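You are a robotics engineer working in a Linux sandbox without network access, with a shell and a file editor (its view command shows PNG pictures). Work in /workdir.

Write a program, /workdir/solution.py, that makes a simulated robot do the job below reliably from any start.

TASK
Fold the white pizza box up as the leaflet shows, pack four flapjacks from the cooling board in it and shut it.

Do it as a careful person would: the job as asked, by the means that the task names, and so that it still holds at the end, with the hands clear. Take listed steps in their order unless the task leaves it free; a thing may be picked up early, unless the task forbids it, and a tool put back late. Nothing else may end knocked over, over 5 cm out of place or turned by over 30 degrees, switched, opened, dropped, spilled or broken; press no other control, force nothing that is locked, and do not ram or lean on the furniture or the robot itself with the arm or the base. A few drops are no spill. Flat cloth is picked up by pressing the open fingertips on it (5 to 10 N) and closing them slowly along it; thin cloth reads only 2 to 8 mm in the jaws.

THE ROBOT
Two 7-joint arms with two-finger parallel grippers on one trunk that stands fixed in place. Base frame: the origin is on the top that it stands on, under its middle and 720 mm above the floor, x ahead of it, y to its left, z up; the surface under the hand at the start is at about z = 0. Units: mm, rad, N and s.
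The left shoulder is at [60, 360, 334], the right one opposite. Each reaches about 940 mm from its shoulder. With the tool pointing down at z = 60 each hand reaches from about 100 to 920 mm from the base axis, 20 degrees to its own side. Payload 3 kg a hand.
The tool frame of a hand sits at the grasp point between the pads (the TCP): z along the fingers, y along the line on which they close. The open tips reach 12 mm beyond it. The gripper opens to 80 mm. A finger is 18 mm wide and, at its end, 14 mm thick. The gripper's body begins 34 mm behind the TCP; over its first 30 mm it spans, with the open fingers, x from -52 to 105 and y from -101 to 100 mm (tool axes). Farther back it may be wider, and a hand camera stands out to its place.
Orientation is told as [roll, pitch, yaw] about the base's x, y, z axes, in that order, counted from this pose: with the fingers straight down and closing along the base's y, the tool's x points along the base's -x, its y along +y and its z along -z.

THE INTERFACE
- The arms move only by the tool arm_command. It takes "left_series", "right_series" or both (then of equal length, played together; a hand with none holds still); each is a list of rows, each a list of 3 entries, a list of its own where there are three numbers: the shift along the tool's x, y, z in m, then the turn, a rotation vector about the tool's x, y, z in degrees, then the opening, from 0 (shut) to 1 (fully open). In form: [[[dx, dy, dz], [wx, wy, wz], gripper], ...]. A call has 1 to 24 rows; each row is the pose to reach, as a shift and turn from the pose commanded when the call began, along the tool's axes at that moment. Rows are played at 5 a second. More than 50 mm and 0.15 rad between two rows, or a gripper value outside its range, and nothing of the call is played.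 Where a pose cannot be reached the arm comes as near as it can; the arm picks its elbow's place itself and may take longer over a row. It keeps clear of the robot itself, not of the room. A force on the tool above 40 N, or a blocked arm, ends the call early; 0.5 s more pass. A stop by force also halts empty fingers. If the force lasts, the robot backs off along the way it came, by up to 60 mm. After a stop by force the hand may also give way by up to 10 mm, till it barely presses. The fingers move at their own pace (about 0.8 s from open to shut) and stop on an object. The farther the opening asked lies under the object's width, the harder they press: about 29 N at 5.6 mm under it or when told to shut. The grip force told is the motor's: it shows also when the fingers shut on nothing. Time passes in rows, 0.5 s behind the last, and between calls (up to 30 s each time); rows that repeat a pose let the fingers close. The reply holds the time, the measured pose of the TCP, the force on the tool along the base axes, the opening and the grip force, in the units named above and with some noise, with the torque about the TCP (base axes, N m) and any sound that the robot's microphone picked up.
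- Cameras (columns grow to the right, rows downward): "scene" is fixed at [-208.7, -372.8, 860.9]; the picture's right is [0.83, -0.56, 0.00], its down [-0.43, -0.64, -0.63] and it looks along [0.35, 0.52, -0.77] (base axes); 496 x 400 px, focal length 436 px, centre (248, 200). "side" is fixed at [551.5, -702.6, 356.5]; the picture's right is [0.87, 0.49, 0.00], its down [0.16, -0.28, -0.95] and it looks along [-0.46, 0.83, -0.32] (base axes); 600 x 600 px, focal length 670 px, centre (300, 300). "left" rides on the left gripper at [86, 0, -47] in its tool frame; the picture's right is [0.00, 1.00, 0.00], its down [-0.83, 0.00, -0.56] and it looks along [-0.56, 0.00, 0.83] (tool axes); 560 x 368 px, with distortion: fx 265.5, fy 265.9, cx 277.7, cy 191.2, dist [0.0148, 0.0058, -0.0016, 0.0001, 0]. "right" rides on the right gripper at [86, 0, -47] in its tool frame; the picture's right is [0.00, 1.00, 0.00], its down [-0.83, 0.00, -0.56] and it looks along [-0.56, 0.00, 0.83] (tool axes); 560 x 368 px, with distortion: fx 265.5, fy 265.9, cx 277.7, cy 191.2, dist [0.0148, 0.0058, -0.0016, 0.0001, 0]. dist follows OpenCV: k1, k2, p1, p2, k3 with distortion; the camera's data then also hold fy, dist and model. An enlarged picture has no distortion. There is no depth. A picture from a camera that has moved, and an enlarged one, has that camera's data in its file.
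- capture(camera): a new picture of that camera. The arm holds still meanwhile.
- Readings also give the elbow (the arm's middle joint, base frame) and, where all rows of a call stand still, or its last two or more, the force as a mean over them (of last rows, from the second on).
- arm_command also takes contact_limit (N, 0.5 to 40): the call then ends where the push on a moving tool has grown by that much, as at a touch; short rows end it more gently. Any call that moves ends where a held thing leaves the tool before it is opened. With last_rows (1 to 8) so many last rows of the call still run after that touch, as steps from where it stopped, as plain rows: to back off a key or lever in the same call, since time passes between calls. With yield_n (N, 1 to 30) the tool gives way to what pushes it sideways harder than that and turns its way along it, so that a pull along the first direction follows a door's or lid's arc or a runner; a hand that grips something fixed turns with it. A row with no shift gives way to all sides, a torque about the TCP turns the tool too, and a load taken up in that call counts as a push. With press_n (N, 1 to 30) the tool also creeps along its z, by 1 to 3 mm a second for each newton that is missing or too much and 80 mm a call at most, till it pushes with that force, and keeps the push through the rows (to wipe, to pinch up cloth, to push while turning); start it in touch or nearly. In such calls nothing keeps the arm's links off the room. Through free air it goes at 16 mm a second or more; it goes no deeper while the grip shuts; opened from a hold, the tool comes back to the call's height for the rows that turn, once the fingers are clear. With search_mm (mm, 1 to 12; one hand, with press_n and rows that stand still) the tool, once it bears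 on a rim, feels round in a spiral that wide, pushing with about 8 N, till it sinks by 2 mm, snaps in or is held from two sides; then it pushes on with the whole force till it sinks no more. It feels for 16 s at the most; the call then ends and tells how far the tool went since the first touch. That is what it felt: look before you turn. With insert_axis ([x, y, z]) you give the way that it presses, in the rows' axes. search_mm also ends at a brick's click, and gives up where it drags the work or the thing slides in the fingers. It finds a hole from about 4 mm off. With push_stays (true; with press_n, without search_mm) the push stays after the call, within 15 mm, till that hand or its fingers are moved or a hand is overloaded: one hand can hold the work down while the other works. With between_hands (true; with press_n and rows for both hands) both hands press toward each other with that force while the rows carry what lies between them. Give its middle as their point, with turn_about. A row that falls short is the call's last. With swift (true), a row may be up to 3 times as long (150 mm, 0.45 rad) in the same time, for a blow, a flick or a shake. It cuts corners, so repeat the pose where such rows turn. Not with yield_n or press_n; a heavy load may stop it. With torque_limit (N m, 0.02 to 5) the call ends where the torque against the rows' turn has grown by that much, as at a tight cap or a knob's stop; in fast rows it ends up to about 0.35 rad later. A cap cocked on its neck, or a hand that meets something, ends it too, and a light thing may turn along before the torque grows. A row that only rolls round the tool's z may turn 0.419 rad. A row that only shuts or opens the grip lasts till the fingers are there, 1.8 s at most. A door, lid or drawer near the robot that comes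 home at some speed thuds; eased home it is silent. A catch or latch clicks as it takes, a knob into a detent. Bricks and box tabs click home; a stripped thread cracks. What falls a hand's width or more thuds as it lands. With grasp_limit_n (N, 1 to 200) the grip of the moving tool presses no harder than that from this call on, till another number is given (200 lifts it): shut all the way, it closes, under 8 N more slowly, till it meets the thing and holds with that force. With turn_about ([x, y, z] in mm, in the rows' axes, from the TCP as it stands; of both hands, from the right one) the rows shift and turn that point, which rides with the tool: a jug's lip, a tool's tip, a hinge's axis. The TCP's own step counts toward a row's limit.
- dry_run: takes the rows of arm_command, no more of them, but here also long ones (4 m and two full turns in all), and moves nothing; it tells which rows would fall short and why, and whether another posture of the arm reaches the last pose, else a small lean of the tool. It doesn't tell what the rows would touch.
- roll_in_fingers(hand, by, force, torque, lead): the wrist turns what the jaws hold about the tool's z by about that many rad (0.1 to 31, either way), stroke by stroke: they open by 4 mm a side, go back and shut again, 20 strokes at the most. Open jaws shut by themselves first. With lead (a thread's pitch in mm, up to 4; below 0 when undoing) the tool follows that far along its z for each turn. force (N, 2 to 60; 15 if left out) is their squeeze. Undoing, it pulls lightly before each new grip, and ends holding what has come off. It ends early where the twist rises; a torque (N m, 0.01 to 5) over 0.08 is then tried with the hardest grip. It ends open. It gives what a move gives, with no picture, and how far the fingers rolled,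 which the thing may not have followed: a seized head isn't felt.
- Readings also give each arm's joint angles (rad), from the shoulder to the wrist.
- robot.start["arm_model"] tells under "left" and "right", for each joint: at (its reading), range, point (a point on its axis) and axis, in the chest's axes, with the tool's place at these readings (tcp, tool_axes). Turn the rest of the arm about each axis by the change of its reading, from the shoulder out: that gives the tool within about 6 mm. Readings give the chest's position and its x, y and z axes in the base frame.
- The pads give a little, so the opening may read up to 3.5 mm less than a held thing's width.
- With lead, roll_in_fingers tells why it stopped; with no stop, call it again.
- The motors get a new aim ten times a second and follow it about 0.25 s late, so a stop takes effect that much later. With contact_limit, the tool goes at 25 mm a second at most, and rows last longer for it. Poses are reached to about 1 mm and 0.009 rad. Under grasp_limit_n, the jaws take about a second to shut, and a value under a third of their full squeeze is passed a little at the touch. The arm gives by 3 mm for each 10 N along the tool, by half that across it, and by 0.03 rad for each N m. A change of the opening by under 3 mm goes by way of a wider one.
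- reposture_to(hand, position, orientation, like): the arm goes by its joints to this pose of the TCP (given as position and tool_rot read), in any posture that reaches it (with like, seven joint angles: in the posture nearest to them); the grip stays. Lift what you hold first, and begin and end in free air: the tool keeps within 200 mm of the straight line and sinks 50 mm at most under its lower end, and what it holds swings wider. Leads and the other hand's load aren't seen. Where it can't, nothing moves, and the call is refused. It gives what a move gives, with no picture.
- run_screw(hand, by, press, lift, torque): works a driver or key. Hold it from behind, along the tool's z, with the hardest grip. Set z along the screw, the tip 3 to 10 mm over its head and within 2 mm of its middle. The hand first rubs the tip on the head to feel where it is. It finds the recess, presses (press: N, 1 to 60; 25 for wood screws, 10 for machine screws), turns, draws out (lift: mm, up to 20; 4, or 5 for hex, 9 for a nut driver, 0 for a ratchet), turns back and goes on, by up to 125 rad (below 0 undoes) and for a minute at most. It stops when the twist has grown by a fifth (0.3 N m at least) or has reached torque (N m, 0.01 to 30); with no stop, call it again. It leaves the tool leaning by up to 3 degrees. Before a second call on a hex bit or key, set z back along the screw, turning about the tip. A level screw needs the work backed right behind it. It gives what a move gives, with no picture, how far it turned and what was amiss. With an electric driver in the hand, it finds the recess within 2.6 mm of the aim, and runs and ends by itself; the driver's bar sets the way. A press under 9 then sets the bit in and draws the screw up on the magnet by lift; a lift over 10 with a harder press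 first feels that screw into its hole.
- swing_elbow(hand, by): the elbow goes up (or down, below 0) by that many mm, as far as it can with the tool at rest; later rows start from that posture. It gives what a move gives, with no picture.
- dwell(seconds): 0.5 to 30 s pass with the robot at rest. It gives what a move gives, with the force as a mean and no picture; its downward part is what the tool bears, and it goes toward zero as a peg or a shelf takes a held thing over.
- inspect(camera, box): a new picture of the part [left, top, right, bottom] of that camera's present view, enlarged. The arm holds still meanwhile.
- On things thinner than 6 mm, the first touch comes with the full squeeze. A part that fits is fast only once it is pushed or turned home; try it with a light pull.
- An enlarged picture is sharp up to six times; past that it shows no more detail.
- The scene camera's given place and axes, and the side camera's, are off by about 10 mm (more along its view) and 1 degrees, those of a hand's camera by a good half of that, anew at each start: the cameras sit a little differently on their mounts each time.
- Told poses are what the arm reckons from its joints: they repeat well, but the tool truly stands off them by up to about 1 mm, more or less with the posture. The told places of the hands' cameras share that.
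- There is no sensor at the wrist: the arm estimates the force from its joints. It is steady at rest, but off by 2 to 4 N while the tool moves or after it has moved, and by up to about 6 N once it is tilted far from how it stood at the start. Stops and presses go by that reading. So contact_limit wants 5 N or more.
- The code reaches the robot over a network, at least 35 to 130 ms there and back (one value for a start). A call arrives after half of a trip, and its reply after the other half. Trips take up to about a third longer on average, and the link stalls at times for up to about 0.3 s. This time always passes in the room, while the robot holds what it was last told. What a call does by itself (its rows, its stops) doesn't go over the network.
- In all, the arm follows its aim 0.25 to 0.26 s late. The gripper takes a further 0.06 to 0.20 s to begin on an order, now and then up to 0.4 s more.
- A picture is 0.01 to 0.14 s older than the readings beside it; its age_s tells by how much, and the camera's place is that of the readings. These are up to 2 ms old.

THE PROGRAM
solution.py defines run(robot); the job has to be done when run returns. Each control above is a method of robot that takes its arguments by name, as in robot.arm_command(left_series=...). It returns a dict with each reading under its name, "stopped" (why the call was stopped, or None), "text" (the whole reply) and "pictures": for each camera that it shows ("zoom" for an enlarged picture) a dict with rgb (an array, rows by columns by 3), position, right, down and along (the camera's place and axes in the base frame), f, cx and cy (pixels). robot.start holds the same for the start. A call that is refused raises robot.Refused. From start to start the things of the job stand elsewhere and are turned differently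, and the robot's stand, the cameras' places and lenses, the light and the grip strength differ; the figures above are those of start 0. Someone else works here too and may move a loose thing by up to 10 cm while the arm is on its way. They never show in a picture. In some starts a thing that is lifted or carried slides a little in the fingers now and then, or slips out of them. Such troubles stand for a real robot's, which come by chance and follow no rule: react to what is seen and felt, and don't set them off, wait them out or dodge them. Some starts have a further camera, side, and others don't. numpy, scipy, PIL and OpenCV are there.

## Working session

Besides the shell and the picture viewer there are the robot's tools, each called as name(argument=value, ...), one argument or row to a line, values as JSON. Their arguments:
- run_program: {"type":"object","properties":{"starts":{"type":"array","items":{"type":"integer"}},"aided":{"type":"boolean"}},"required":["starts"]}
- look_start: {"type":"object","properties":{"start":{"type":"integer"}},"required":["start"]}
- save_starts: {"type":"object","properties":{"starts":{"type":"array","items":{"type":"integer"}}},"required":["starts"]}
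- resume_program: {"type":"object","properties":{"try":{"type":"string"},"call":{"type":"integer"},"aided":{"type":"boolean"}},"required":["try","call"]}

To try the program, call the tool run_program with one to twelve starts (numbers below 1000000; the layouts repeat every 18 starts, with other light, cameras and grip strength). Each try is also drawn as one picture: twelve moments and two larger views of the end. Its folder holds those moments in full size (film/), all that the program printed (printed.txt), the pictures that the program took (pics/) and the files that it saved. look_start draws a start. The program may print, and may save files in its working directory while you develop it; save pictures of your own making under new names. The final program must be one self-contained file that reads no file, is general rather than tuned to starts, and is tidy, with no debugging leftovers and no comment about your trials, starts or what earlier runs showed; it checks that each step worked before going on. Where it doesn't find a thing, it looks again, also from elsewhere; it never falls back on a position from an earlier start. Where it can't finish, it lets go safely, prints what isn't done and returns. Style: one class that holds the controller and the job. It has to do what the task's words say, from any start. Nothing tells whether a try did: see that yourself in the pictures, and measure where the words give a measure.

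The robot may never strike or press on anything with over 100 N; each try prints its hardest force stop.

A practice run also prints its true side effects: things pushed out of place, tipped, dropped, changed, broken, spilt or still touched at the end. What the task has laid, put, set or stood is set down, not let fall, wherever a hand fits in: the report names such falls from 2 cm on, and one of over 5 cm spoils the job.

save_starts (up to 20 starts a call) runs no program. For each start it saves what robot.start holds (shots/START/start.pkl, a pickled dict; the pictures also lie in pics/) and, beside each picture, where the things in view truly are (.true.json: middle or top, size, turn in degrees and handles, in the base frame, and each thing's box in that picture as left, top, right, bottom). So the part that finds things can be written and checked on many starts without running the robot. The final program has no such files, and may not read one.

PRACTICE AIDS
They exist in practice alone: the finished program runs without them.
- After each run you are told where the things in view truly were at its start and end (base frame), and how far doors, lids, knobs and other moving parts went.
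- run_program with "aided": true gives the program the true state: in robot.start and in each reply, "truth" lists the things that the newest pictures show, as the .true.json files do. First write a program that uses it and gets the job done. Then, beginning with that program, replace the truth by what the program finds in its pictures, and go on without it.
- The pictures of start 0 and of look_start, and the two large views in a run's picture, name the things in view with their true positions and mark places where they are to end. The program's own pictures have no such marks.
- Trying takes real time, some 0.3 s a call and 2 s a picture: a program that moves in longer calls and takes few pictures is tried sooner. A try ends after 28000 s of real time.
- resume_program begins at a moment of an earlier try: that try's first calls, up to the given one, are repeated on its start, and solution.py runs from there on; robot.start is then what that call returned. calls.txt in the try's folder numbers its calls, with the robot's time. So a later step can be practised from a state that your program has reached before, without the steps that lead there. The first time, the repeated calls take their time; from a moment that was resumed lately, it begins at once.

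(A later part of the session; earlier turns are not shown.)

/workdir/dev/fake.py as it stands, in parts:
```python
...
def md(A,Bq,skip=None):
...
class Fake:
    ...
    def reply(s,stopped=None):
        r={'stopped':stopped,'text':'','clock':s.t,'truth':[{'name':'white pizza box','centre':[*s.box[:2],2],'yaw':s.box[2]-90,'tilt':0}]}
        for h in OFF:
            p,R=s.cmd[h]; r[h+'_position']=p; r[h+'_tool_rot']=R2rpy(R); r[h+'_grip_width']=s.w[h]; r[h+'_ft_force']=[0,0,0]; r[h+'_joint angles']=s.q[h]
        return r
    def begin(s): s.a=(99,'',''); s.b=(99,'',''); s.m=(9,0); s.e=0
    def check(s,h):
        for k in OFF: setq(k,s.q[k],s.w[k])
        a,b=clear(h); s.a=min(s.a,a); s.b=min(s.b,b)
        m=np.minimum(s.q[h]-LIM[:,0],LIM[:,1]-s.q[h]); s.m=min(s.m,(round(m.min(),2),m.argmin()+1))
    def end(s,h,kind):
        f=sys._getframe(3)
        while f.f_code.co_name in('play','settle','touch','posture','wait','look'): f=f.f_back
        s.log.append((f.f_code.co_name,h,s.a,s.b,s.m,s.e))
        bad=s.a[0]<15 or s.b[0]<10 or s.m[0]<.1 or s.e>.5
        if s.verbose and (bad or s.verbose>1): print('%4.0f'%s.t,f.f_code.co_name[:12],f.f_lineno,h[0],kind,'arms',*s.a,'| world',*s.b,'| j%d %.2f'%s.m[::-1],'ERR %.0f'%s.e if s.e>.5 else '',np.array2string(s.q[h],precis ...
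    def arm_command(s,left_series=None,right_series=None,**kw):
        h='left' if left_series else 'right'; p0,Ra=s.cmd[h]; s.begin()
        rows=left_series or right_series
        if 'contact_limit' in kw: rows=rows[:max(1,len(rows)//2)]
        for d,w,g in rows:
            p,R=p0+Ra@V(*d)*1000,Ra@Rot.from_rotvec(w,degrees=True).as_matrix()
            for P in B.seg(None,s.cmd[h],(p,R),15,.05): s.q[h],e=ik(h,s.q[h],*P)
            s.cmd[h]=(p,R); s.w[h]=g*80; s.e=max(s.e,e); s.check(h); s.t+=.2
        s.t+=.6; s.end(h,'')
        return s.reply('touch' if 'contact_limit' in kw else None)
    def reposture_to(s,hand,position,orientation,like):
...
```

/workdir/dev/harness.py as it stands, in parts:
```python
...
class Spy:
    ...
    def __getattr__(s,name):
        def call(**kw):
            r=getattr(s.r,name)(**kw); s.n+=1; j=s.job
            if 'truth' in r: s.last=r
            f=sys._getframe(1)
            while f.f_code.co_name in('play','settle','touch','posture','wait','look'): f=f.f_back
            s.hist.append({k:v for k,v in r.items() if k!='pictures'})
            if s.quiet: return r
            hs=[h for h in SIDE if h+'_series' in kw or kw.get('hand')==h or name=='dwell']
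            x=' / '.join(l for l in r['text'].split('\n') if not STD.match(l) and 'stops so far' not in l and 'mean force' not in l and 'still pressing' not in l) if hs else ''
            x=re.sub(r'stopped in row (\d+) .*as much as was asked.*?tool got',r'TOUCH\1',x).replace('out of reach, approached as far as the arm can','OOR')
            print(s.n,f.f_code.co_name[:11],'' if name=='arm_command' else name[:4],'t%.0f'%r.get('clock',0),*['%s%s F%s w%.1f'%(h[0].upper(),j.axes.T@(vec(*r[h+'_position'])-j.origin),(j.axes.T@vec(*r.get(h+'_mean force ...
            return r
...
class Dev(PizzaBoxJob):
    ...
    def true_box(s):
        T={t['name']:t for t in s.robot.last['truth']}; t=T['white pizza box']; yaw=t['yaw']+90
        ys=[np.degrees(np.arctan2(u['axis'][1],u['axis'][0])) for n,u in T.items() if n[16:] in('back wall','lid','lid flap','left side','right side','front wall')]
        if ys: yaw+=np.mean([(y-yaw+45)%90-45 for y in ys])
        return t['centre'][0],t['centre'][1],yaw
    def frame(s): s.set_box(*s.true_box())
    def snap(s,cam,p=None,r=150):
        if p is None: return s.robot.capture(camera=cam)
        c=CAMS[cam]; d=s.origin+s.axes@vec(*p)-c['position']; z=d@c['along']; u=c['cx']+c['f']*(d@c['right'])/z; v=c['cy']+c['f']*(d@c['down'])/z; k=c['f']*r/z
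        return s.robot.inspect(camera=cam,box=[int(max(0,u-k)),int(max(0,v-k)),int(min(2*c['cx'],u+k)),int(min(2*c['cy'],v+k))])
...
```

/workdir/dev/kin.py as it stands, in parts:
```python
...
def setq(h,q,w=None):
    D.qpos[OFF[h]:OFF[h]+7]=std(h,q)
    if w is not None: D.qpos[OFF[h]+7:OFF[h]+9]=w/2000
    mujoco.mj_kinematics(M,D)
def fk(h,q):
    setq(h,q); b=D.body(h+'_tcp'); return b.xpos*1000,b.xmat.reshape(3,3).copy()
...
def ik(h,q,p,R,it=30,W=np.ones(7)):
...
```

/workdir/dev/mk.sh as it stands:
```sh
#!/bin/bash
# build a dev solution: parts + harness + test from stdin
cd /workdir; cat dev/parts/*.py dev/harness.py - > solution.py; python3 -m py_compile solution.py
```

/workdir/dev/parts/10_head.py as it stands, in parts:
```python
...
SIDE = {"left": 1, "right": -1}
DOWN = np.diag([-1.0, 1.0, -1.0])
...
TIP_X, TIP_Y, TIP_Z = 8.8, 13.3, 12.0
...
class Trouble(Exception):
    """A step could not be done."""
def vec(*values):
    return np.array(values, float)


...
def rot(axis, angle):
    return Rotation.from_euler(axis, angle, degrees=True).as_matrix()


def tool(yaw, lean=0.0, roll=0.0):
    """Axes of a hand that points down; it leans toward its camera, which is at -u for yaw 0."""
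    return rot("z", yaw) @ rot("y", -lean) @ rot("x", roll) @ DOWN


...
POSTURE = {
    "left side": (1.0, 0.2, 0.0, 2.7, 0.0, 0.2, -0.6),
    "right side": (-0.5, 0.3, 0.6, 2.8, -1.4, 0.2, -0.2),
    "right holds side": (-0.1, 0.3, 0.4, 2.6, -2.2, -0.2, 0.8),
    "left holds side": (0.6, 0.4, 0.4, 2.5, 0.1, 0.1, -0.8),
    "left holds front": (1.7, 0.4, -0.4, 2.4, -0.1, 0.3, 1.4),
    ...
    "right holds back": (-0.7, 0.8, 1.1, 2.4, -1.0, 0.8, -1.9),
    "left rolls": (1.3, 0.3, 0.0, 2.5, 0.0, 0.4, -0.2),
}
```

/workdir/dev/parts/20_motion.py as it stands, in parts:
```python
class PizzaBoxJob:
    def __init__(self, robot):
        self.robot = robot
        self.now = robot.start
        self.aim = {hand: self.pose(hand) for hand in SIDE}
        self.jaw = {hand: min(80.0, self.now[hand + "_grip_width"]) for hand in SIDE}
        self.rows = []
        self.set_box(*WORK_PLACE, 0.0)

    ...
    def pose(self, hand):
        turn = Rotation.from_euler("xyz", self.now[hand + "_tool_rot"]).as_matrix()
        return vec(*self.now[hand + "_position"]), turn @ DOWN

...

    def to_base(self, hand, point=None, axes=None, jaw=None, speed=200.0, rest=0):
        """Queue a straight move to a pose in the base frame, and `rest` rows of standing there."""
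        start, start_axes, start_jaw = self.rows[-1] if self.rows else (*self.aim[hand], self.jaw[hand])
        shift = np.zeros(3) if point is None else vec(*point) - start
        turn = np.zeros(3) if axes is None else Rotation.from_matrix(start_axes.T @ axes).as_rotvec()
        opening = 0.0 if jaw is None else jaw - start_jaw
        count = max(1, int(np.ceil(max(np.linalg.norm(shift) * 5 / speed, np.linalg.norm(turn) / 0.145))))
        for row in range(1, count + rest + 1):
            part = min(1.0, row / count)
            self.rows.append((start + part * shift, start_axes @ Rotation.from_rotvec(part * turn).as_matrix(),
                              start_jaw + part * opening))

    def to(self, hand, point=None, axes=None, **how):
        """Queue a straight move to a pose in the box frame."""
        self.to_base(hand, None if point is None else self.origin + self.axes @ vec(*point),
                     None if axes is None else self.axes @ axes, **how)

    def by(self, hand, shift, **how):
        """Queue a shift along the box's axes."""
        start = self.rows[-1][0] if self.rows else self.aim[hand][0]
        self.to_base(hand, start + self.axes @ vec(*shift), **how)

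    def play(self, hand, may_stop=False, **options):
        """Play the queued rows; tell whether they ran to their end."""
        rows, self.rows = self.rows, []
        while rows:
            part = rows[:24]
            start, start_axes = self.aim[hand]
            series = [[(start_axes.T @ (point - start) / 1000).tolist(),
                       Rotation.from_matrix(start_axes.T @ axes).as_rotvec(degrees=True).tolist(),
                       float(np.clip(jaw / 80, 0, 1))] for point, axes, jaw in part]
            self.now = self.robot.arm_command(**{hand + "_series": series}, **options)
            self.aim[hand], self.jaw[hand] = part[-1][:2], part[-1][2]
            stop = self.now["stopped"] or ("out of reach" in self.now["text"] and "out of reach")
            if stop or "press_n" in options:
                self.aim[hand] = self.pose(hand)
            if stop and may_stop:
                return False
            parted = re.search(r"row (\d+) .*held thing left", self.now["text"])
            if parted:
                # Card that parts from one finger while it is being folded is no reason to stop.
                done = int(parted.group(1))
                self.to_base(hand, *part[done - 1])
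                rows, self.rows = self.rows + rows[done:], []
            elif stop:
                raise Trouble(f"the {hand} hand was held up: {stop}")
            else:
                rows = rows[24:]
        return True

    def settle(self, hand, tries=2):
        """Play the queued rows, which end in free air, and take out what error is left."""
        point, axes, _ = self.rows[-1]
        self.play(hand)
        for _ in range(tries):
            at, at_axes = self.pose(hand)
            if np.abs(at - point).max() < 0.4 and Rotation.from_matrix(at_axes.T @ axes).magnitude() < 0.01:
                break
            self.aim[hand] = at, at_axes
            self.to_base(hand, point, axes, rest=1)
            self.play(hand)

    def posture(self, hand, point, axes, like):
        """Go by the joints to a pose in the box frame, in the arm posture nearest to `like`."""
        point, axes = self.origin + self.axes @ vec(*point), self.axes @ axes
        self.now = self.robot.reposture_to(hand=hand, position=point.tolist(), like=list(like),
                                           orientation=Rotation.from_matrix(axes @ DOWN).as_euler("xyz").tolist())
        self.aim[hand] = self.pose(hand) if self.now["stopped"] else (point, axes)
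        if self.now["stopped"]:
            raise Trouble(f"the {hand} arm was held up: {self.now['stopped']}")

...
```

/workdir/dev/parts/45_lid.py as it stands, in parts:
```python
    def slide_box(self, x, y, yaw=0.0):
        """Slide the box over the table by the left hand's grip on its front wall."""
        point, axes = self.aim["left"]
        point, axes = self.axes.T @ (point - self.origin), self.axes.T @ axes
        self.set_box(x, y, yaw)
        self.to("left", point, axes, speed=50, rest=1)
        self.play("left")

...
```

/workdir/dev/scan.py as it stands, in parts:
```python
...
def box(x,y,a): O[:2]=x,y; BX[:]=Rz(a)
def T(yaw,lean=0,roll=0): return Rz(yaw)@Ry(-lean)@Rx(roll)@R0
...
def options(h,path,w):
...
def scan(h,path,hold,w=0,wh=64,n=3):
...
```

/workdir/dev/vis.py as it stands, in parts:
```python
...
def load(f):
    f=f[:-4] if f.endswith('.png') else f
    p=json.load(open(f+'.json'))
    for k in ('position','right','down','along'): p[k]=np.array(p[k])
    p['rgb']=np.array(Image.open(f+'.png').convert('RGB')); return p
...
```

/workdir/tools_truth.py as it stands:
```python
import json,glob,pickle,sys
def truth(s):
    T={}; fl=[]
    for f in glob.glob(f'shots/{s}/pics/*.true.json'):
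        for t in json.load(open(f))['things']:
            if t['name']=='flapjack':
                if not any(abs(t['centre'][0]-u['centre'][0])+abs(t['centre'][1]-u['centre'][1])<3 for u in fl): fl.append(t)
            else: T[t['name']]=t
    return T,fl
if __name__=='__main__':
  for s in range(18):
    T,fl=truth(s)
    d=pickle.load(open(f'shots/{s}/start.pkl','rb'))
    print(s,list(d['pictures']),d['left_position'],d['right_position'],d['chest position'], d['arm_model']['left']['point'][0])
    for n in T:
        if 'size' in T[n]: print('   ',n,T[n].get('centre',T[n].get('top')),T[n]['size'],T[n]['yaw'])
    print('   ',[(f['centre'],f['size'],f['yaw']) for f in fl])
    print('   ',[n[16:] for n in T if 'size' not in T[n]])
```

```bash
cd /workdir/dev; cat > s.py <<'E'
from scan import *
box(0,0,0)
W=np.ones(7); W[0]=0
for p,q0 in [((480,480,380),(1.57,-0.3,-1.5,2.3,0,.6,0)),((400,600,380),(1.57,-0.3,-1.5,2.3,0,.6,0)),((450,540,400),(1.3,-0.3,-1.5,2.3,0,.6,0)),((450,540,400),(1.57,-0.3,-1.5,2.3,0,.6,0))]:
  ql,e=ik('left',q0,V(*p),T(0),200,W); setq('left',ql,80); print('park',p,ql,e,md(G['left'],G['w'],skipw))
for p,yaws in [((48,134),[(90,-15),(-90,0),(-90,10),(-90,15)]),((98,134),[(-90,10),(-90,0)]),((48,226),[(90,0),(90,10),(90,15)]),((98,226),[(90,0),(90,10)]),((152,226),[(90,0),(90,10)]),((202,226),[(90,0),(90,10)]),((152,134),[(-90,10)]),((202,134),[(-90,10)])]:
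  for yaw in yaws:
    A=options('right',[((*p,80),T(*yaw)),((*p,24),T(*yaw))],72); res=[]
    for Q,m,c in A:
        setq('left',ql,80); dd=(99,)
        for x in Q: setq('right',x,72); dd=min(dd,md(G['left'],G['right']))
        res.append((min(dd[0],c[0],40)+100*min(m,.3)-3*abs(Q[0][2]),dd,c,round(m,2),Q[0].round(1).tolist()))
    res.sort(key=lambda r:-r[0])
    for r in res[:2]: print('  ',p,yaw,*r[1:])
E
python3 s.py
```

```text
park (480, 480, 380) [ 1.57 -1.65 -0.93  2.2  -1.22  2.13  0.7 ] 0.008958512551271986 (99, '', '')
park (400, 600, 380) [ 1.57 -1.47 -0.86  1.86 -1.21  2.23  0.45] 130.4995019844339 (99, '', '')
park (450, 540, 400) [ 1.3  -1.46 -0.95  2.19 -1.09  1.99  0.49] 6.059970921708883e-05 (99, '', '')
park (450, 540, 400) [ 1.57 -1.67 -0.82  2.1  -1.23  2.26  0.61] 23.73112877162791 (99, '', '')
   (48, 134) (90, -15) (50, 'left_l1', 'right_l6b') (12, 'right_l5b', 'w_pole') 0.82 [1.4, 0.4, 0.2, 2.2, -0.1, 0.8, 0.1]
   (48, 134) (90, -15) (50, 'left_l1', 'right_l6b') (15, 'right_cam', 'w_bracket') 0.67 [0.4, 1.0, 1.2, 2.1, -1.0, 1.2, 0.7]
   (48, 134) (-90, 0) (45, 'left_l0', 'right_cam') (5, 'right_l5c', 'w_pole') 0.3 [0.2, 1.4, 1.4, 2.3, -1.5, 1.3, -2.3]
   (48, 134) (-90, 0) (45, 'left_l0', 'right_cam') (2, 'right_l5c', 'w_pole') 0.73 [0.3, 0.9, 1.2, 2.3, -1.2, 0.9, -2.3]
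   (48, 134) (-90, 10) (34, 'left_l0', 'right_cam') (21, 'right_l5c', 'w_pole') 0.31 [0.3, 1.4, 1.4, 2.2, -1.4, 1.4, -2.3]
   (48, 134) (-90, 10) (34, 'left_l0', 'right_cam') (14, 'right_l5c', 'w_pole') 0.7 [0.4, 0.9, 1.2, 2.2, -1.1, 1.1, -2.4]
   (48, 134) (-90, 15) (30, 'left_l0', 'right_cam') (16, 'right_cam', 'w_cakes') 0.67 [0.4, 1.0, 1.2, 2.1, -1.0, 1.2, -2.5]
   (48, 134) (-90, 15) (30, 'left_l0', 'right_cam') (16, 'right_cam', 'w_cakes') 0.3 [0.3, 1.4, 1.4, 2.1, -1.3, 1.5, -2.3]
   (98, 134) (-90, 10) (37, 'left_l0', 'right_cam') (25, 'right_hand', 'w_cakes') 0.79 [0.7, 0.5, 0.8, 2.3, -0.6, 0.8, -2.8]
   (98, 134) (-90, 10) (37, 'left_l0', 'right_cam') (25, 'right_hand', 'w_cakes') 0.81 [0.5, 0.7, 1.0, 2.2, -0.8, 0.9, -2.7]
   (98, 134) (-90, 0) (47, 'left_l0', 'right_cam') (28, 'right_hand', 'w_cakes') 0.7 [0.4, 0.6, 1.0, 2.3, -1.0, 0.7, -2.6]
   (98, 134) (-90, 0) (47, 'left_l0', 'right_cam') (28, 'right_hand', 'w_cakes') 0.73 [0.2, 0.9, 1.2, 2.3, -1.2, 0.9, -2.4]
   (48, 226) (90, 0) (7, 'left_l0', 'right_bbox') (22, 'right_l5b', 'w_pole') 0.96 [1.6, 0.5, -0.0, 2.1, 0.0, 0.6, 0.0]
   (48, 226) (90, 0) (7, 'left_l0', 'right_bbox') (8, 'right_l5b', 'w_pole') 0.96 [1.8, 0.5, -0.2, 2.1, 0.2, 0.6, -0.1]
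   (48, 226) (90, 10) (15, 'left_l0', 'right_bbox') (21, 'right_l5c', 'w_pole') 0.89 [0.9, 0.6, 0.6, 2.1, -0.8, 0.4, 0.6]
   (48, 226) (90, 10) (15, 'left_l0', 'right_bbox') (25, 'right_hand', 'w_cakes') 0.92 [0.7, 0.7, 0.8, 2.1, -1.0, 0.5, 0.7]
   (48, 226) (90, 15) (20, 'left_l0', 'right_bbox') (16, 'right_cam', 'w_cakes') 0.84 [0.9, 0.6, 0.6, 2.2, -1.0, 0.3, 0.7]
   (48, 226) (90, 15) (20, 'left_l0', 'right_bbox') (16, 'right_cam', 'w_cakes') 0.89 [0.7, 0.7, 0.8, 2.1, -1.2, 0.5, 0.8]
   (98, 226) (90, 0) (9, 'left_l0', 'right_bbox') (28, 'right_hand', 'w_cakes') 0.96 [1.5, 0.5, -0.0, 2.1, -0.0, 0.6, -0.1]
   (98, 226) (90, 0) (9, 'left_l0', 'right_bbox') (28, 'right_hand', 'w_cakes') 0.97 [1.7, 0.5, -0.2, 2.1, 0.2, 0.6, -0.2]
   (98, 226) (90, 10) (17, 'left_l0', 'right_bbox') (25, 'right_hand', 'w_cakes') 0.76 [1.5, 0.5, -0.0, 2.2, 0.0, 0.3, -0.1]
   (98, 226) (90, 10) (17, 'left_l0', 'right_bbox') (25, 'right_hand', 'w_cakes') 0.79 [1.7, 0.5, -0.2, 2.2, 0.3, 0.3, -0.3]
   (152, 226) (90, 0) (32, 'left_l0', 'right_hand') (28, 'right_hand', 'w_cakes') 0.99 [1.4, 0.5, -0.0, 2.1, 0.0, 0.6, -0.2]
   (152, 226) (90, 0) (32, 'left_l0', 'right_hand') (28, 'right_hand', 'w_cakes') 0.99 [1.6, 0.5, -0.2, 2.0, 0.2, 0.6, -0.3]
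   (152, 226) (90, 10) (40, 'left_l0', 'right_bbox') (25, 'right_hand', 'w_cakes') 0.78 [1.4, 0.5, -0.0, 2.2, 0.1, 0.3, -0.2]
   (152, 226) (90, 10) (40, 'left_l0', 'right_bbox') (25, 'right_hand', 'w_cakes') 0.81 [1.6, 0.5, -0.2, 2.2, 0.4, 0.3, -0.4]
   (202, 226) (90, 0) (41, 'left_l0', 'right_hand') (28, 'right_hand', 'w_cakes') 1.02 [1.3, 0.5, -0.0, 2.0, -0.0, 0.6, -0.2]
   (202, 226) (90, 0) (41, 'left_l0', 'right_hand') (28, 'right_hand', 'w_cakes') 1.03 [1.5, 0.6, -0.2, 2.0, 0.2, 0.6, -0.4]
   (202, 226) (90, 10) (52, 'left_l0', 'right_hand') (25, 'right_hand', 'w_cakes') 0.81 [1.3, 0.5, -0.0, 2.1, 0.1, 0.3, -0.4]
   (202, 226) (90, 10) (52, 'left_l0', 'right_hand') (25, 'right_hand', 'w_cakes') 0.84 [1.6, 0.5, -0.2, 2.1, 0.4, 0.4, -0.5]
   (152, 134) (-90, 10) (59, 'left_l0', 'right_cam') (25, 'right_hand', 'w_cakes') 0.37 [1.4, 0.4, -0.0, 2.3, -0.0, 0.7, -3.3]
   (152, 134) (-90, 10) (59, 'left_l0', 'right_cam') (25, 'right_hand', 'w_cakes') 0.46 [1.2, 0.4, 0.2, 2.3, -0.2, 0.7, -3.2]
   (202, 134) (-90, 10) (88, 'left_l2', 'right_l6b') (39, 'right_hand', 'w_cakes') 0.3 [1.3, 0.4, -0.0, 2.2, -0.1, 0.7, -3.4]
   (202, 134) (-90, 10) (88, 'left_l2', 'right_l6b') (25, 'right_hand', 'w_cakes') 0.39 [1.1, 0.4, 0.2, 2.2, -0.2, 0.7, -3.3]
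```

```bash
cd /workdir/dev; cat > s.py <<'E'
from scan import *
import sys
def lp(w,l,h,d=0): return V(81.5+38.5*cs(w)+h*cs(w+l)-d*sn(w+l),0,1.5+38.5*sn(w)+h*sn(w+l)+d*cs(w+l))
b=[float(a) for a in sys.argv[1:4]]; box(*b); print('BOX',b)
P=[lp(w,l,122,29)+V(0,0,5) for w,l in((35,45),(50,55),(75,65),(88,72))]
scan('left',[(p+V(0,84,0),T(-90,6)) for p in P],[(P[-1]-V(0,84,0),T(90,6))],0,0,1)
scan('right',[(p-V(0,84,0),T(90,6)) for p in P],[(P[-1]+V(0,84,0),T(-90,6))],0,0,1)
scan('left',[((-110,0,70),T(0)),((-80,0,56),T(0)),((-50,0,54),T(0))],[((92,0,40),T(180))],0,60,1)
for y in (90,-90):
    A=options('right',[((-20,100,66),T(y,10)),((-20,-26,66),T(y,10)),((-20,-26,24),T(y,10)),((35,26,24),T(y,10))],60)
    A.sort(key=lambda a:-a[1]); print('  pack',y,[(round(m,2),c,Q[0].round(1).tolist()) for Q,m,c in A[:1]])
E
for b in "340 -140 0" "390 -140 0" "340 -130 25" "370 -140 25" "340 -150 45" "370 -160 45"; do python3 s.py $b > "/tmp/o_$b" & done; wait; cat /tmp/o_*; rm /tmp/o_*
```

```text
BOX [340.0, -130.0, 25.0]
left 15 13
   73 left_bbox right_bbox | 7 left_nub w_leaflet | 91 right_hand w_table | m 0.50 0.18 [0.6, 0.1, 0.2, 2.5, 0.0, 0.4, -0.3] [0.6, 0.4, -0.4, 2.5, -2.5, -0.4, 0.7]
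right 10 15
   72 left_l6b right_l5c | 91 right_hand w_table | 79 left_hand w_leaflet | m 0.10 0.52 [-1.0, 0.4, 1.4, 2.5, -0.5, 0.6, -1.2] [1.1, 0.3, -0.0, 2.5, 0.0, 0.2, -0.0]
left 10 10
   -52 left_l6c right_l5c | 82 left_l4 w_pole | 58 right_hand w_leaflet | m 0.67 0.52 [1.7, 0.5, -0.4, 2.1, 0.4, 0.5, 1.4] [0.4, 0.4, 0.2, 2.5, -0.3, 0.3, -2.7]
  pack 90 [(np.float64(0.26), (40, 'right_l4', 'w_pole'), [2.3, 0.6, -1.2, 2.7, 1.5, 0.7, -2.1])]
  pack -90 [(np.float64(0.19), (52, 'right_hand', 'w_leaflet'), [-0.6, 1.3, 1.4, 2.6, -1.6, 1.4, -3.2])]
BOX [340.0, -140.0, 0.0]
left 15 9
   73 left_bbox right_bbox | 22 left_l5c w_leaflet | 91 right_hand w_table | m 0.57 0.32 [0.0, 0.4, 0.8, 2.2, -0.4, 0.6, -0.5] [0.5, 0.3, -0.2, 2.6, -2.5, -0.3, 1.2]
right 0 14
left 13 13
   -16 left_l6b right_l5c | 88 left_hand w_table | 74 right_hand w_table | m 0.75 0.58 [1.2, 0.4, -0.0, 2.3, 0.0, 0.4, 1.2] [-0.9, 1.0, 1.2, 2.5, -1.5, 0.9, -1.7]
  pack 90 [(np.float64(0.21), (55, 'right_hand', 'w_table'), [-0.6, 0.9, 1.2, 2.6, -1.5, 0.6, 0.2])]
  pack -90 [(np.float64(0.3), (41, 'right_cam', 'w_leaflet'), [-0.6, 1.4, 1.4, 2.5, -1.5, 1.5, -2.9])]
BOX [340.0, -150.0, 45.0]
left 15 13
   73 left_bbox right_bbox | 51 left_nub w_leaflet | 97 right_cam w_table | m 0.49 0.26 [0.9, 0.1, -0.0, 2.5, -0.0, 0.4, 0.1] [-1.2, 0.6, 1.2, 2.8, -1.2, 0.5, -1.2]
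right 15 15
   61 left_l6b right_l5c | 91 right_hand w_table | 87 left_cam w_bracket | m 0.26 0.65 [-1.0, 0.7, 1.4, 2.4, -0.8, 0.8, -1.3] [1.2, 0.4, -0.0, 2.4, -0.2, 0.3, 0.6]
left 7 8
   -68 left_l5c right_l5c | 33 left_l4 w_pole | 68 right_cam w_leaflet | m 0.44 0.50 [1.8, 0.7, -0.6, 1.9, 0.6, 0.7, 1.6] [0.2, 0.4, 0.4, 2.5, -0.6, 0.3, -2.8]
  pack 90 [(np.float64(0.23), (-25, 'right_l4', 'w_pole'), [2.6, 1.1, -1.4, 2.8, 1.7, 1.2, -2.5])]
  pack -90 [(np.float64(0.2), (51, 'right_l4', 'w_pole'), [2.5, 0.5, -1.2, 2.8, 1.0, 0.4, 1.1])]
BOX [370.0, -140.0, 25.0]
left 15 14
   73 left_bbox right_bbox | 12 left_nub w_leaflet | 91 right_hand w_table | m 0.58 0.25 [0.8, 0.2, -0.0, 2.4, 0.1, 0.5, -0.4] [-1.2, 0.6, 1.2, 2.8, -1.3, 0.5, -0.8]
right 15 15
   73 left_bbox right_bbox | 64 right_hand w_frame | 71 left_l5c w_leaflet | m 0.25 0.59 [-1.1, 0.7, 1.4, 2.4, -0.9, 0.8, -1.0] [1.1, 0.4, -0.0, 2.4, 0.0, 0.2, -0.1]
left 10 10
   -48 left_l6b right_l5c | 82 left_l4 w_pole | 68 right_hand w_leaflet | m 0.71 0.58 [1.6, 0.6, -0.4, 2.1, 0.4, 0.6, 1.4] [0.3, 0.4, 0.2, 2.5, -0.3, 0.3, -2.8]
  pack 90 [(np.float64(0.32), (49, 'right_l4', 'w_pole'), [2.2, 0.6, -1.2, 2.6, 1.4, 0.7, -2.2])]
  pack -90 [(np.float64(0.12), (51, 'right_hand', 'w_leaflet'), [-0.6, 1.3, 1.4, 2.6, -1.6, 1.4, -3.3])]
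BOX [370.0, -160.0, 45.0]
left 15 13
   73 left_bbox right_bbox | 37 left_nub w_leaflet | 91 right_hand w_table | m 0.59 0.34 [1.7, 0.2, -0.8, 2.4, 0.3, 0.5, -0.1] [-1.2, 0.7, 1.2, 2.7, -1.2, 0.6, -1.3]
right 15 15
   64 left_l6b right_l5c | 87 right_stalk w_frame | 91 left_hand w_table | m 0.35 0.72 [-1.0, 0.8, 1.4, 2.3, -1.0, 1.0, -1.3] [1.1, 0.4, -0.0, 2.3, -0.1, 0.3, 0.5]
left 8 8
   -63 left_l6c right_l5c | 33 left_l4 w_pole | 74 right_hand w_table | m 0.47 0.59 [1.8, 0.8, -0.6, 1.8, 0.6, 0.7, 1.6] [-0.1, 0.5, 0.6, 2.5, -0.8, 0.4, -2.7]
  pack 90 [(np.float64(0.29), (-34, 'right_l4', 'w_pole'), [2.5, 1.2, -1.4, 2.8, 1.7, 1.3, -2.6])]
  pack -90 [(np.float64(0.25), (35, 'right_l4', 'w_pole'), [2.5, 0.6, -1.2, 2.8, 1.1, 0.5, 1.0])]
BOX [390.0, -140.0, 0.0]
left 15 17
   73 left_bbox right_bbox | 11 left_cam w_leaflet | 91 right_hand w_table | m 0.62 0.24 [0.8, 0.4, -0.0, 2.1, 0.1, 0.6, -0.9] [0.4, 0.4, -0.2, 2.5, -2.6, -0.3, 1.3]
right 11 15
   73 left_bbox right_bbox | 63 right_hand w_frame | 28 left_cam w_leaflet | m 0.09 0.63 [-1.2, 0.4, 1.4, 2.5, -0.5, 0.6, -1.0] [1.0, 0.4, -0.0, 2.4, 0.2, 0.3, -0.8]
left 15 13
   -27 left_l6b right_l5c | 68 left_l5c w_leaflet | 72 right_cam w_sill | m 0.81 0.61 [1.2, 0.4, -0.0, 2.2, -0.0, 0.5, 1.2] [-0.8, 1.1, 1.2, 2.3, -1.5, 1.0, -1.8]
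  pack 90 [(np.float64(0.32), (13, 'right_l4', 'w_pole'), [2.1, 0.8, -1.2, 2.5, 1.5, 0.8, -1.8])]
  pack -90 [(np.float64(0.4), (2, 'right_cam', 'w_leaflet'), [-0.4, 0.9, 1.2, 2.4, -1.2, 1.0, -3.1])]
```

```bash
cd /workdir/dev; python3 - <<'E'
s=open('parts/20_motion.py').read()
s=s.replace('''        self.rows = []
        self.set_box''','''        self.rows = {hand: [] for hand in SIDE}
        self.set_box''')
s=s.replace('''        start, start_axes, start_jaw = self.rows[-1] if self.rows else (*self.aim[hand], self.jaw[hand])
''','''        start, start_axes, start_jaw = self.last_row(hand)
''')
s=s.replace('''    def to_base(self''','''    def last_row(self, hand):
        return self.rows[hand][-1] if self.rows[hand] else (*self.aim[hand], self.jaw[hand])

    def to_base(self''')
s=s.replace('''            self.rows.append((start + part * shift, start_axes @ Rotation.from_rotvec(part * turn).as_matrix(),
                              start_jaw + part * opening))''','''            self.rows[hand].append((start + part * shift, start_axes @ Rotation.from_rotvec(part * turn).as_matrix(),
                                    start_jaw + part * opening))''')
s=s.replace('''        start = self.rows[-1][0] if self.rows else self.aim[hand][0]
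        self.to_base(hand, start + self.axes @ vec(*shift), **how)''','''        self.to_base(hand, self.last_row(hand)[0] + self.axes @ vec(*shift), **how)''')
a=s.index('    def play('); b=s.index('    def settle(')
s=s[:a]+'''    def series(self, hand, rows):
        start, start_axes = self.aim[hand]
        return [[(start_axes.T @ (point - start) / 1000).tolist(),
                 Rotation.from_matrix(start_axes.T @ axes).as_rotvec(degrees=True).tolist(),
                 float(np.clip(jaw / 80, 0, 1))] for point, axes, jaw in rows]

    def play(self, may_stop=False, **options):
        """Play the queued rows of both hands; tell whether they ran to their end."""
        count = max(map(len, self.rows.values()))
        queued = {hand: rows + rows[-1:] * (count - len(rows)) for hand, rows in self.rows.items() if rows}
        self.rows = {hand: [] for hand in SIDE}
        done = 0
        while done < count:
            parts = {hand: rows[done:done + 24] for hand, rows in queued.items()}
            self.now = self.robot.arm_command(
                **{hand + "_series": self.series(hand, part) for hand, part in parts.items()}, **options)
            stop = self.now["stopped"] or ("out of reach" in self.now["text"] and "out of reach")
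            for hand, part in parts.items():
                self.aim[hand] = self.pose(hand) if stop or "press_n" in options else part[-1][:2]
                self.jaw[hand] = part[-1][2]
            if stop and may_stop:
                return False
            parted = re.search(r"row (\\d+) .*held thing left", self.now["text"])
            if parted:
                # Card that parts from one finger while it is being folded is no reason to stop.
                done += int(parted.group(1))
                for hand, rows in queued.items():
                    self.to_base(hand, *rows[done - 1])
                    self.rows[hand] += rows[done:]
                return self.play(**options)
            if stop:
                raise Trouble(f"the {' and '.join(parts)} hand was held up: {stop}")
            done += 24
        return True

'''+s[b:]
s=s.replace('self.rows[-1]\n        self.play','self.last_row(hand)\n        self.play')
open('parts/20_motion.py','w').write(s)
import re,glob
for f in glob.glob('parts/*.py'):
    s=open(f).read(); s=re.sub(r'self\.play\((hand|"left"|"right")(, )?',r'self.play(',s); open(f,'w').write(s)
s=open('fake.py').read()
a=s.index("        h='left' if left_series"); b=s.index("        return s.reply('touch'")
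s=s[:a]+'''        S={h:r for h,r in(('left',left_series),('right',right_series)) if r}; C=dict(s.cmd); s.begin()
        n=len(left_series or right_series)
        if 'contact_limit' in kw: n=max(1,n//2)
        for i in range(n):
            for h in S:
                d,w,g=S[h][i]; p0,Ra=C[h]
                p,R=p0+Ra@V(*d)*1000,Ra@Rot.from_rotvec(w,degrees=True).as_matrix()
                for P in B.seg(None,s.cmd[h],(p,R),15,.05): s.q[h],e=ik(h,s.q[h],*P)
                s.cmd[h]=(p,R); s.w[h]=g*80; s.e=max(s.e,e)
            for h in S: s.check(h)
            s.t+=.2
        s.t+=.6
        for h in S: s.end(h,'')
'''+s[b:]
open('fake.py','w').write(s)
E
grep -n "rows\b" parts/20_motion.py | head -30; grep -n "play(" parts/4*.py | head -5
python3 - <<'E'
import pickle
h=pickle.load(open('/workdir/runs/049_start14/hist.pkl','rb'))[-1]
print(h['text']); 
for t in h['truth']: print({k:v for k,v in t.items() if k!='box'}) if 'pizza' not in t['name'] else None
E
cd ..; python3 - <<'E'
from tools_truth import *
for s in range(18):
    T,fl=truth(s); print(s,[ (n[:7],T[n]['centre'][:2],T[n]['yaw']) for n in T if 'centre' in T[n] and 'size' in T[n]])
print(truth(14)[1])
E
```

```text
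7:        self.rows = {hand: [] for hand in SIDE}
28:        return self.rows[hand][-1] if self.rows[hand] else (*self.aim[hand], self.jaw[hand])
31:        """Queue a straight move to a pose in the base frame, and `rest` rows of standing there."""
39:            self.rows[hand].append((start + part * shift, start_axes @ Rotation.from_rotvec(part * turn).as_matrix(),
51:    def series(self, hand, rows):
55:                 float(np.clip(jaw / 80, 0, 1))] for point, axes, jaw in rows]
58:        """Play the queued rows of both hands; tell whether they ran to their end."""
59:        count = max(map(len, self.rows.values()))
60:        queued = {hand: rows + rows[-1:] * (count - len(rows)) for hand, rows in self.rows.items() if rows}
61:        self.rows = {hand: [] for hand in SIDE}
64:            parts = {hand: rows[done:done + 24] for hand, rows in queued.items()}
77:                for hand, rows in queued.items():
78:                    self.to_base(hand, *rows[done - 1])
79:                    self.rows[hand] += rows[done:]
87:        """Play the queued rows, which end in free air, and take out what error is left."""
parts/40_fold.py:9:        self.play()
parts/40_fold.py:14:        self.play()
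parts/40_fold.py:25:        self.play()
parts/40_fold.py:30:        self.play()
parts/40_fold.py:33:        self.play()
1.78 times; it has an f, cx and cy of its own
{'name': 'flapjack', 'centre': [98.0, 226.0, 19.0], 'size': [46.0, 52.0, 21.0], 'yaw': -84.0, 'tilt': 0, 'foot_top_z': [8.0, 29.0]}
{'name': 'flapjack', 'centre': [202.0, 134.0, 19.0], 'size': [46.0, 52.0, 21.0], 'yaw': -83.0, 'tilt': 0, 'foot_top_z': [8.0, 29.0]}
{'name': 'flapjack', 'centre': [98.0, 134.0, 19.0], 'size': [46.0, 52.0, 21.0], 'yaw': -87.0, 'tilt': 0, 'foot_top_z': [8.0, 29.0]}
{'name': 'flapjack', 'centre': [202.0, 226.0, 19.0], 'size': [46.0, 52.0, 21.0], 'yaw': -91.0, 'tilt': 0, 'foot_top_z': [8.0, 29.0]}
0 [('white p', [159.0, -129.0], -95.0), ('leaflet', [471.0, 299.0], -87.0), ('cooling', [150.0, 180.0], -90.0)]
1 [('white p', [170.0, -124.0], -86.0), ('leaflet', [451.0, 296.0], -85.0)]
2 [('white p', [170.0, -125.0], -99.0), ('leaflet', [452.0, 299.0], -88.0)]
3 [('white p', [136.0, -126.0], -88.0), ('leaflet', [400.0, 313.0], -87.0)]
4 [('white p', [168.0, -124.0], -92.0), ('leaflet', [447.0, 292.0], -91.0)]
5 [('white p', [179.0, -124.0], -95.0), ('leaflet', [469.0, 302.0], -81.0)]
6 [('white p', [168.0, -112.0], -92.0), ('leaflet', [468.0, 292.0], -98.0), ('cooling', [150.0, 180.0], -90.0)]
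7 [('white p', [180.0, -126.0], -82.0), ('leaflet', [441.0, 305.0], -93.0), ('cooling', [150.0, 180.0], -90.0)]
8 [('white p', [158.0, -114.0], -93.0), ('leaflet', [430.0, 280.0], -90.0)]
9 [('white p', [188.0, -116.0], -91.0), ('leaflet', [460.0, 300.0], -95.0)]
10 [('white p', [159.0, -128.0], -92.0), ('leaflet', [459.0, 318.0], -96.0)]
11 [('white p', [201.0, -111.0], -90.0), ('leaflet', [453.0, 307.0], -91.0)]
12 [('white p', [166.0, -126.0], -92.0), ('leaflet', [460.0, 295.0], -98.0)]
13 [('white p', [158.0, -113.0], -88.0), ('leaflet', [458.0, 313.0], -95.0)]
14 [('white p', [148.0, -130.0], -84.0), ('leaflet', [466.0, 284.0], -88.0)]
15 [('white p', [169.0, -132.0], -86.0), ('leaflet', [434.0, 290.0], -89.0)]
16 [('white p', [134.0, -128.0], -88.0), ('leaflet', [429.0, 296.0], -81.0)]
17 [('white p', [223.0, -135.0], -89.0), ('leaflet', [457.0, 317.0], -97.0)]
[{'name': 'flapjack', 'centre': [98.0, 226.0, 19.0], 'size': [46.0, 52.0, 21.0], 'yaw': -84.0, 'tilt': 0, 'foot_top_z': [8.0, 29.0], 'box': [277, 277, 323, 305]}, {'name': 'flapjack', 'centre': [202.0, 134.0, 19.0], 'size': [46.0, 52.0, 21.0], 'yaw': -83.0, 'tilt': 0, 'foot_top_z': [8.0, 29.0], 'box': [318, 313, 368, 346]}, {'name': 'flapjack', 'centre': [98.0, 134.0, 19.0], 'size': [46.0, 52.0, 21.0], 'yaw': -87.0, 'tilt': 0, 'foot_top_z': [8.0, 29.0], 'box': [243, 299, 294, 331]}, {'name': 'flapjack', 'centre': [202.0, 226.0, 19.0], 'size': [46.0, 52.0, 21.0], 'yaw': -91.0, 'tilt': 0, 'foot_top_z': [8.0, 29.0], 'box': [346, 288, 395, 319]}]
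```

```bash
cd /workdir/dev; cat > s.py <<'E'
from scan import *
box(0,0,0)
R=[]
for p,y,l in [((48,134),-90,(.4,.9,1.2,2.2,-1.1,1.1,-2.4)),((48,226),90,(.9,.6,.6,2.1,-.8,.4,.6)),((98,226),90,(.9,.6,.6,2.1,-.8,.4,.6)),((202,226),90,(.9,.6,.6,2.1,-.8,.4,.6)),((202,320),90,(.9,.6,.6,2.1,-.8,.4,.6))]:
    for z in (24,90): R.append(ik('right',l,V(*p,z),T(y,10),100)[0])
for p in [(430,560,380),(480,620,380),(400,700,380),(520,620,380),(300,750,380)]:
  res=[]
  for q1 in np.arange(-2,2.1,.25):
    W=np.ones(7); W[0]=0; az=-np.arctan2(p[1]-360,p[0]-60)
    ql,e=ik('left',(q1,0,az-q1,2.1,0,1,az),V(*p),T(0),200,W)
    if e>.5: continue
    setq('left',ql,80); dd=(99,)
    for q in R: setq('right',q,72); dd=min(dd,md(G['left'][1:],G['right']))
    res.append((dd,ql.round(1).tolist()))
  print(p); [print('  ',r) for r in res if r[0][0]>20]
E
python3 s.py
```

```text
(430, 560, 380)
(480, 620, 380)
(400, 700, 380)
(520, 620, 380)
(300, 750, 380)
```

```bash
cd /workdir/dev; sed -i 's/,((202,320),90,(.9,.6,.6,2.1,-.8,.4,.6))//; s/for r in res if r\[0\]\[0\]>20/for r in sorted(res)[-4:]/' s.py; python3 s.py
```

```text
(430, 560, 380)
   ((30, 'left_l1', 'right_bbox'), [-1.0, -0.5, 0.4, 2.4, 0.2, 1.2, -0.7])
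   ((30, 'left_l1', 'right_bbox'), [1.0, -1.2, -1.0, 2.3, -0.9, 1.7, 0.3])
   ((30, 'left_l1', 'right_bbox'), [2.0, 0.5, -2.6, 2.4, 0.3, 1.2, -0.7])
   ((30, 'left_l3', 'right_l6b'), [1.8, 0.6, -2.4, 2.4, 0.4, 1.3, -0.9])
(480, 620, 380)
   ((30, 'left_l1', 'right_bbox'), [1.2, 0.6, -2.0, 2.1, 0.5, 1.3, -1.0])
   ((30, 'left_l1', 'right_bbox'), [1.5, 0.4, -2.2, 2.2, 0.3, 1.2, -0.8])
   ((30, 'left_l1', 'right_bbox'), [1.8, 0.3, -2.4, 2.2, 0.2, 1.2, -0.7])
   ((30, 'left_l1', 'right_bbox'), [2.0, 0.2, -2.6, 2.2, 0.1, 1.2, -0.7])
(400, 700, 380)
   ((30, 'left_l1', 'right_bbox'), [1.2, 0.5, -2.2, 2.2, 0.4, 1.2, -1.1])
   ((30, 'left_l1', 'right_bbox'), [1.5, 0.3, -2.4, 2.2, 0.3, 1.2, -1.0])
   ((30, 'left_l1', 'right_bbox'), [1.8, 0.3, -2.6, 2.2, 0.2, 1.2, -0.9])
   ((30, 'left_l1', 'right_bbox'), [2.0, 0.2, -2.8, 2.2, 0.1, 1.2, -0.9])
(520, 620, 380)
   ((30, 'left_l1', 'right_bbox'), [1.2, 0.3, -1.9, 2.0, 0.3, 1.2, -0.8])
   ((30, 'left_l1', 'right_bbox'), [1.5, 0.2, -2.1, 2.0, 0.2, 1.2, -0.7])
   ((30, 'left_l1', 'right_bbox'), [1.8, 0.1, -2.3, 2.0, 0.1, 1.2, -0.6])
   ((30, 'left_l1', 'right_bbox'), [2.0, 0.1, -2.5, 2.0, 0.1, 1.2, -0.6])
(300, 750, 380)
   ((30, 'left_l1', 'right_bbox'), [1.0, 0.6, -2.2, 2.2, 0.5, 1.3, -1.4])
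   ((30, 'left_l1', 'right_bbox'), [1.2, 0.4, -2.4, 2.3, 0.3, 1.2, -1.3])
   ((30, 'left_l1', 'right_bbox'), [1.5, 0.4, -2.6, 2.3, 0.2, 1.2, -1.2])
   ((30, 'left_l1', 'right_bbox'), [1.8, 0.3, -2.8, 2.3, 0.1, 1.2, -1.1])
```

```bash
cd /workdir/dev; python3 - <<'E'
s=open('parts/10_head.py').read()
s=s.replace('''    "left rolls"''','''    "left parks": (1.8, 0.2, -2.35, 2.1, 0.15, 1.2, -0.65),
    "right packs": (0.0, 0.5, 1.0, 2.4, -1.0, 0.6, 0.2),
    "right packs turned": (0.0, 0.7, 1.1, 2.3, -1.0, 1.1, -2.9),
    "left rolls"''')
open('parts/10_head.py','w').write(s)
E
cat > parts/50_pack.py <<'E'
    # ---- packing ----

    def park_left(self):
        """Let go of the front wall, and turn the left shoulder away from the cooling board."""
        self.to("left", jaw=20, rest=3)
        self.by("left", (0, 0, 60), speed=100)
        self.to_base("left", (280, 0, 250))
        self.to_base("left", (290, 20, 380), tool(-60))
        self.play()
        self.posture_base("left", vec(500, 620, 380), DOWN, POSTURE["left parks"])

    def pack(self, cake, u, v, yaw):
        """Carry one flapjack, given as (x, y, top, turn), to its place in the box."""
        hand, aside = "right", vec(0, -11 * np.sign(v) * (u > 0), 0)
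        grip = vec(*cake[:2], cake[2] - 1) + rot("z", cake[3]) @ aside
        self.to_base(hand, (max(grip[0], 215), 110, 110), tool(yaw, 10), jaw=78)
        self.to_base(hand, (max(grip[0], 190), grip[1], 100), tool(yaw + cake[3], 10))
        self.to_base(hand, grip + vec(0, 0, 45))
        self.to_base(hand, grip, speed=80, rest=1)
        self.play()
        self.to(hand, jaw=0, rest=8)
        self.play(grasp_limit_n=4)
        self.to_base(hand, (*grip[:2], 66), speed=80)
        self.to_base(hand, (max(grip[0], 190), grip[1], 66), speed=120)
        self.to_base(hand, (215, 80, 66), speed=120)
        self.to_base(hand, (225, -60, 66), speed=120)
        self.to(hand, vec(u, v, 66) + aside, tool(yaw, 10), speed=120)
        self.play()
        self.to(hand, vec(u, v, 28) + aside, speed=60)
        self.to(hand, vec(u, v, 23.3) + aside, speed=10, rest=1)
        self.play()
        self.to(hand, jaw=58, rest=3)
        self.by(hand, (0, 0, 45), speed=80)
        if u < 0:
            self.to(hand, (u + 48, v, 60), jaw=0, rest=3)
            self.to(hand, (u + 48, v, 20), speed=80)
            self.to(hand, (-34.5 + 26 + TIP_Y, v, 20), speed=20, rest=1)
            self.by(hand, (5, 0, 0))
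        self.by(hand, (0, 0, 60))
        self.to_base(hand, (235, -60, 110))
        self.play()

E
python3 - <<'E'
s=open('parts/20_motion.py').read()
s=s.replace('''    def posture(self, hand, point, axes, like):
        """Go by the joints to a pose in the box frame, in the arm posture nearest to `like`."""
        point, axes = self.origin + self.axes @ vec(*point), self.axes @ axes
''','''    def posture(self, hand, point, axes, like):
        self.posture_base(hand, self.origin + self.axes @ vec(*point), self.axes @ axes, like)

    def posture_base(self, hand, point, axes, like):
        """Go by the joints to a pose, in the arm posture nearest to `like`."""
''')
open('parts/20_motion.py','w').write(s)
for f in('fake.py','harness.py'):
    s=open(f).read().replace("'posture','wait'","'posture','posture_base','wait'"); open(f,'w').write(s)
s=open('harness.py').read()
s=s.replace("    def frame(s):","""    def setup(s,run):
        if hasattr(s,'fake'):
            import kin
            h=[x for x in pickle.load(open(f'/workdir/runs/{run}/hist.pkl','rb')) if 'left_joint angles' in x][-1]; f=s.robot.r
            for k in SIDE: f.q[k]=np.array(h[k+'_joint angles']); f.cmd[k]=kin.fk(k,f.q[k]); s.aim[k]=f.cmd[k]; f.w[k]=s.jaw[k]=h[k+'_grip_width']
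            s.robot.last=h; f.box=s.true_box(); s.now=f.reply()
        s.frame()
    def frame(s):""")
open('harness.py','w').write(s)
E
./mk.sh <<'E'
def test(j):
    j.setup('049_start14'); j.jaw['left']=0
    j.by('right',(-60,0,70)); j.play()
    j.slide_box(370,-145,0)
    j.park_left()
    j.to_base('right',(330,-80,260)); j.play()
    j.posture_base('right',vec(240,20,200),tool(90,10),POSTURE['right packs'])
    j.snap('right')
    j.pack((202,134,29,7),-19,-26,90)
    j.pack((202,226,29,-1),-19,26,90)
    j.pack((98,226,29,6),36,-26,90)
    j.to_base('right',(240,-40,200)); j.play()
    j.posture_base('right',vec(240,-40,200),tool(-90,10),POSTURE['right packs turned'])
    j.pack((98,134,29,3),36,26,-90)
    j.snap('scene')
E
python3 fake.py 2 14
```

```text
   1 test 583 r  arms 99   | world 39 right_hand w_frame | j4 0.55  [-1.69  0.64  2.03  2.49 -0.73  1.04 -0.4 ]
   3 slide_box 378 l  arms 86 left_l6b right_hand | world 54 left_hand w_table | j4 0.69  [ 1.04  0.53  0.06  2.29 -0.08  0.33 -0.41]
   7 park_left 483 l  arms 82 left_l6b right_hand | world 54 left_hand w_table | j4 0.45  [ 0.86 -0.46  0.1   2.41  0.05  1.19 -0.11]
  10 park_left 484 l POST arms 99   | world -17 left_t1 w_leaflet | j3 0.49  [ 1.78  0.2  -2.37  2.11  0.15  1.19 -0.65]
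  11 test 586 r  arms 99   | world 99   | j4 0.37  [-1.5   0.56  2.32  2.66 -0.59  0.95  0.04]
  14 test 587 r POST arms 99   | world 99   | j4 0.33  [-0.95  0.46  1.95  2.71 -0.66  0.56 -0.  ]
  17 pack 494 r  arms 99   | world 29 right_hand w_cakes | j4 0.36  [ 0.58  0.63  0.55  2.32 -1.    0.24  0.29]
  19 pack 496 r  arms 99   | world 29 right_hand w_cakes | j4 0.72  [ 0.58  0.63  0.55  2.32 -1.    0.24  0.29]
  24 pack 502 r  arms 99   | world 41 right_hand w_bracket | j4 0.15  [-0.67  0.31  0.91  2.85 -0.89  0.09 -0.47]
  26 pack 505 r  arms 99   | world 54 right_cam w_table | j4 0.21  [-0.09  0.41  0.3   2.73 -1.24 -0.05 -0.15]
  32 pack 515 r  arms 99   | world 51 right_cam w_table | j4 0.18  [-0.24  0.46  0.44  2.68 -1.13  0.02 -0.29]
  34 pack 515 r  arms 99   | world 72 right_hand w_bracket | j4 0.09  [-0.94  0.2   1.75  2.94 -0.62  0.13 -0.17]
  37 pack 494 r  arms 51 left_l0 right_hand | world 29 right_cam w_cakes | j4 0.16  [ 0.78  0.74  0.49  2.04 -0.79  0.35  0.31]
  39 pack 496 r  arms 51 left_l0 right_hand | world 29 right_cam w_cakes | j6 0.93  [ 0.78  0.74  0.49  2.04 -0.79  0.35  0.31]
  44 pack 502 r  arms 51 left_l0 right_hand | world 40 right_hand w_bracket | j4 0.16  [-0.41  0.33  0.82  2.77 -0.83  0.1  -0.37]
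  47 pack 505 r  arms 99   | world 54 right_hand w_table | j4 0.28  [ 0.03  0.43  0.34  2.68 -1.09 -0.03 -0.14]
  52 pack 515 r  arms 99   | world 51 right_cam w_table | j4 0.26  [-0.1   0.49  0.45  2.62 -1.04  0.04 -0.24]
  54 pack 515 r  arms 99   | world 72 right_hand w_bracket | j4 0.09  [-0.94  0.2   1.74  2.94 -0.63  0.13 -0.16]
  58 pack 494 r  arms 7 left_l0 right_bbox | world 29 right_hand w_cakes | j4 0.16  [ 0.93  0.74  0.51  2.05 -0.85  0.36  0.41]
  60 pack 496 r  arms 7 left_l0 right_bbox | world 29 right_hand w_cakes | j6 0.94  [ 0.93  0.74  0.51  2.05 -0.85  0.36  0.41]
  65 pack 502 r  arms 7 left_l0 right_bbox | world 41 right_hand w_cakes | j4 0.16  [-0.28  0.27  0.78  2.84 -0.85  0.04 -0.3 ]
  67 pack 502 r  arms 99   | world 97 right_hand w_table | j4 0.21  [-0.61  0.4   0.87  2.7  -0.78  0.19 -0.58]
  69 pack 505 r  arms 99   | world 54 right_hand w_table | j4 0.35  [-0.31  0.49  0.53  2.63 -0.98  0.09 -0.42]
  73 pack 515 r  arms 99   | world 54 right_hand w_table | j4 0.07  [-1.02  0.17  1.88  2.96 -0.42  0.11 -0.31]
  74 test 592 r  arms 99   | world 90 right_hand w_bracket | j4 0.10  [-1.36  0.52  2.25  2.87 -0.59  0.55 -0.14]
  77 test 593 r POST arms 99   | world 99   | j4 0.16  [-0.89  0.6   1.95  2.65 -0.72  1.07 -3.07]
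  80 pack 494 r  arms 47 left_l0 right_cam | world 29 right_hand w_cakes | j4 0.45  [ 0.55  0.77  0.88  2.23 -0.93  0.81 -2.65]
  82 pack 496 r  arms 47 left_l0 right_cam | world 29 right_hand w_cakes | j4 0.81  [ 0.55  0.77  0.88  2.23 -0.93  0.81 -2.65]
  88 pack 502 r  arms 47 left_l0 right_cam | world 34 right_l5c w_pole | j7 0.28  [-0.39  0.41  0.94  2.56 -0.91  0.63 -3.37]
  89 pack 502 r  arms 99   | world 81 right_cam w_leaflet | j7 0.24  [-0.4   0.43  0.92  2.53 -0.91  0.64 -3.41]
  91 pack 505 r  arms 99   | world 54 right_hand w_table | j7 0.27  [-0.29  0.56  0.77  2.48 -1.08  0.62 -3.28]
  94 pack 515 r  arms 99   | world 54 right_hand w_table | j7 0.06  [-0.7   0.19  1.69  2.77 -0.51  0.61 -3.26]
time 94
```

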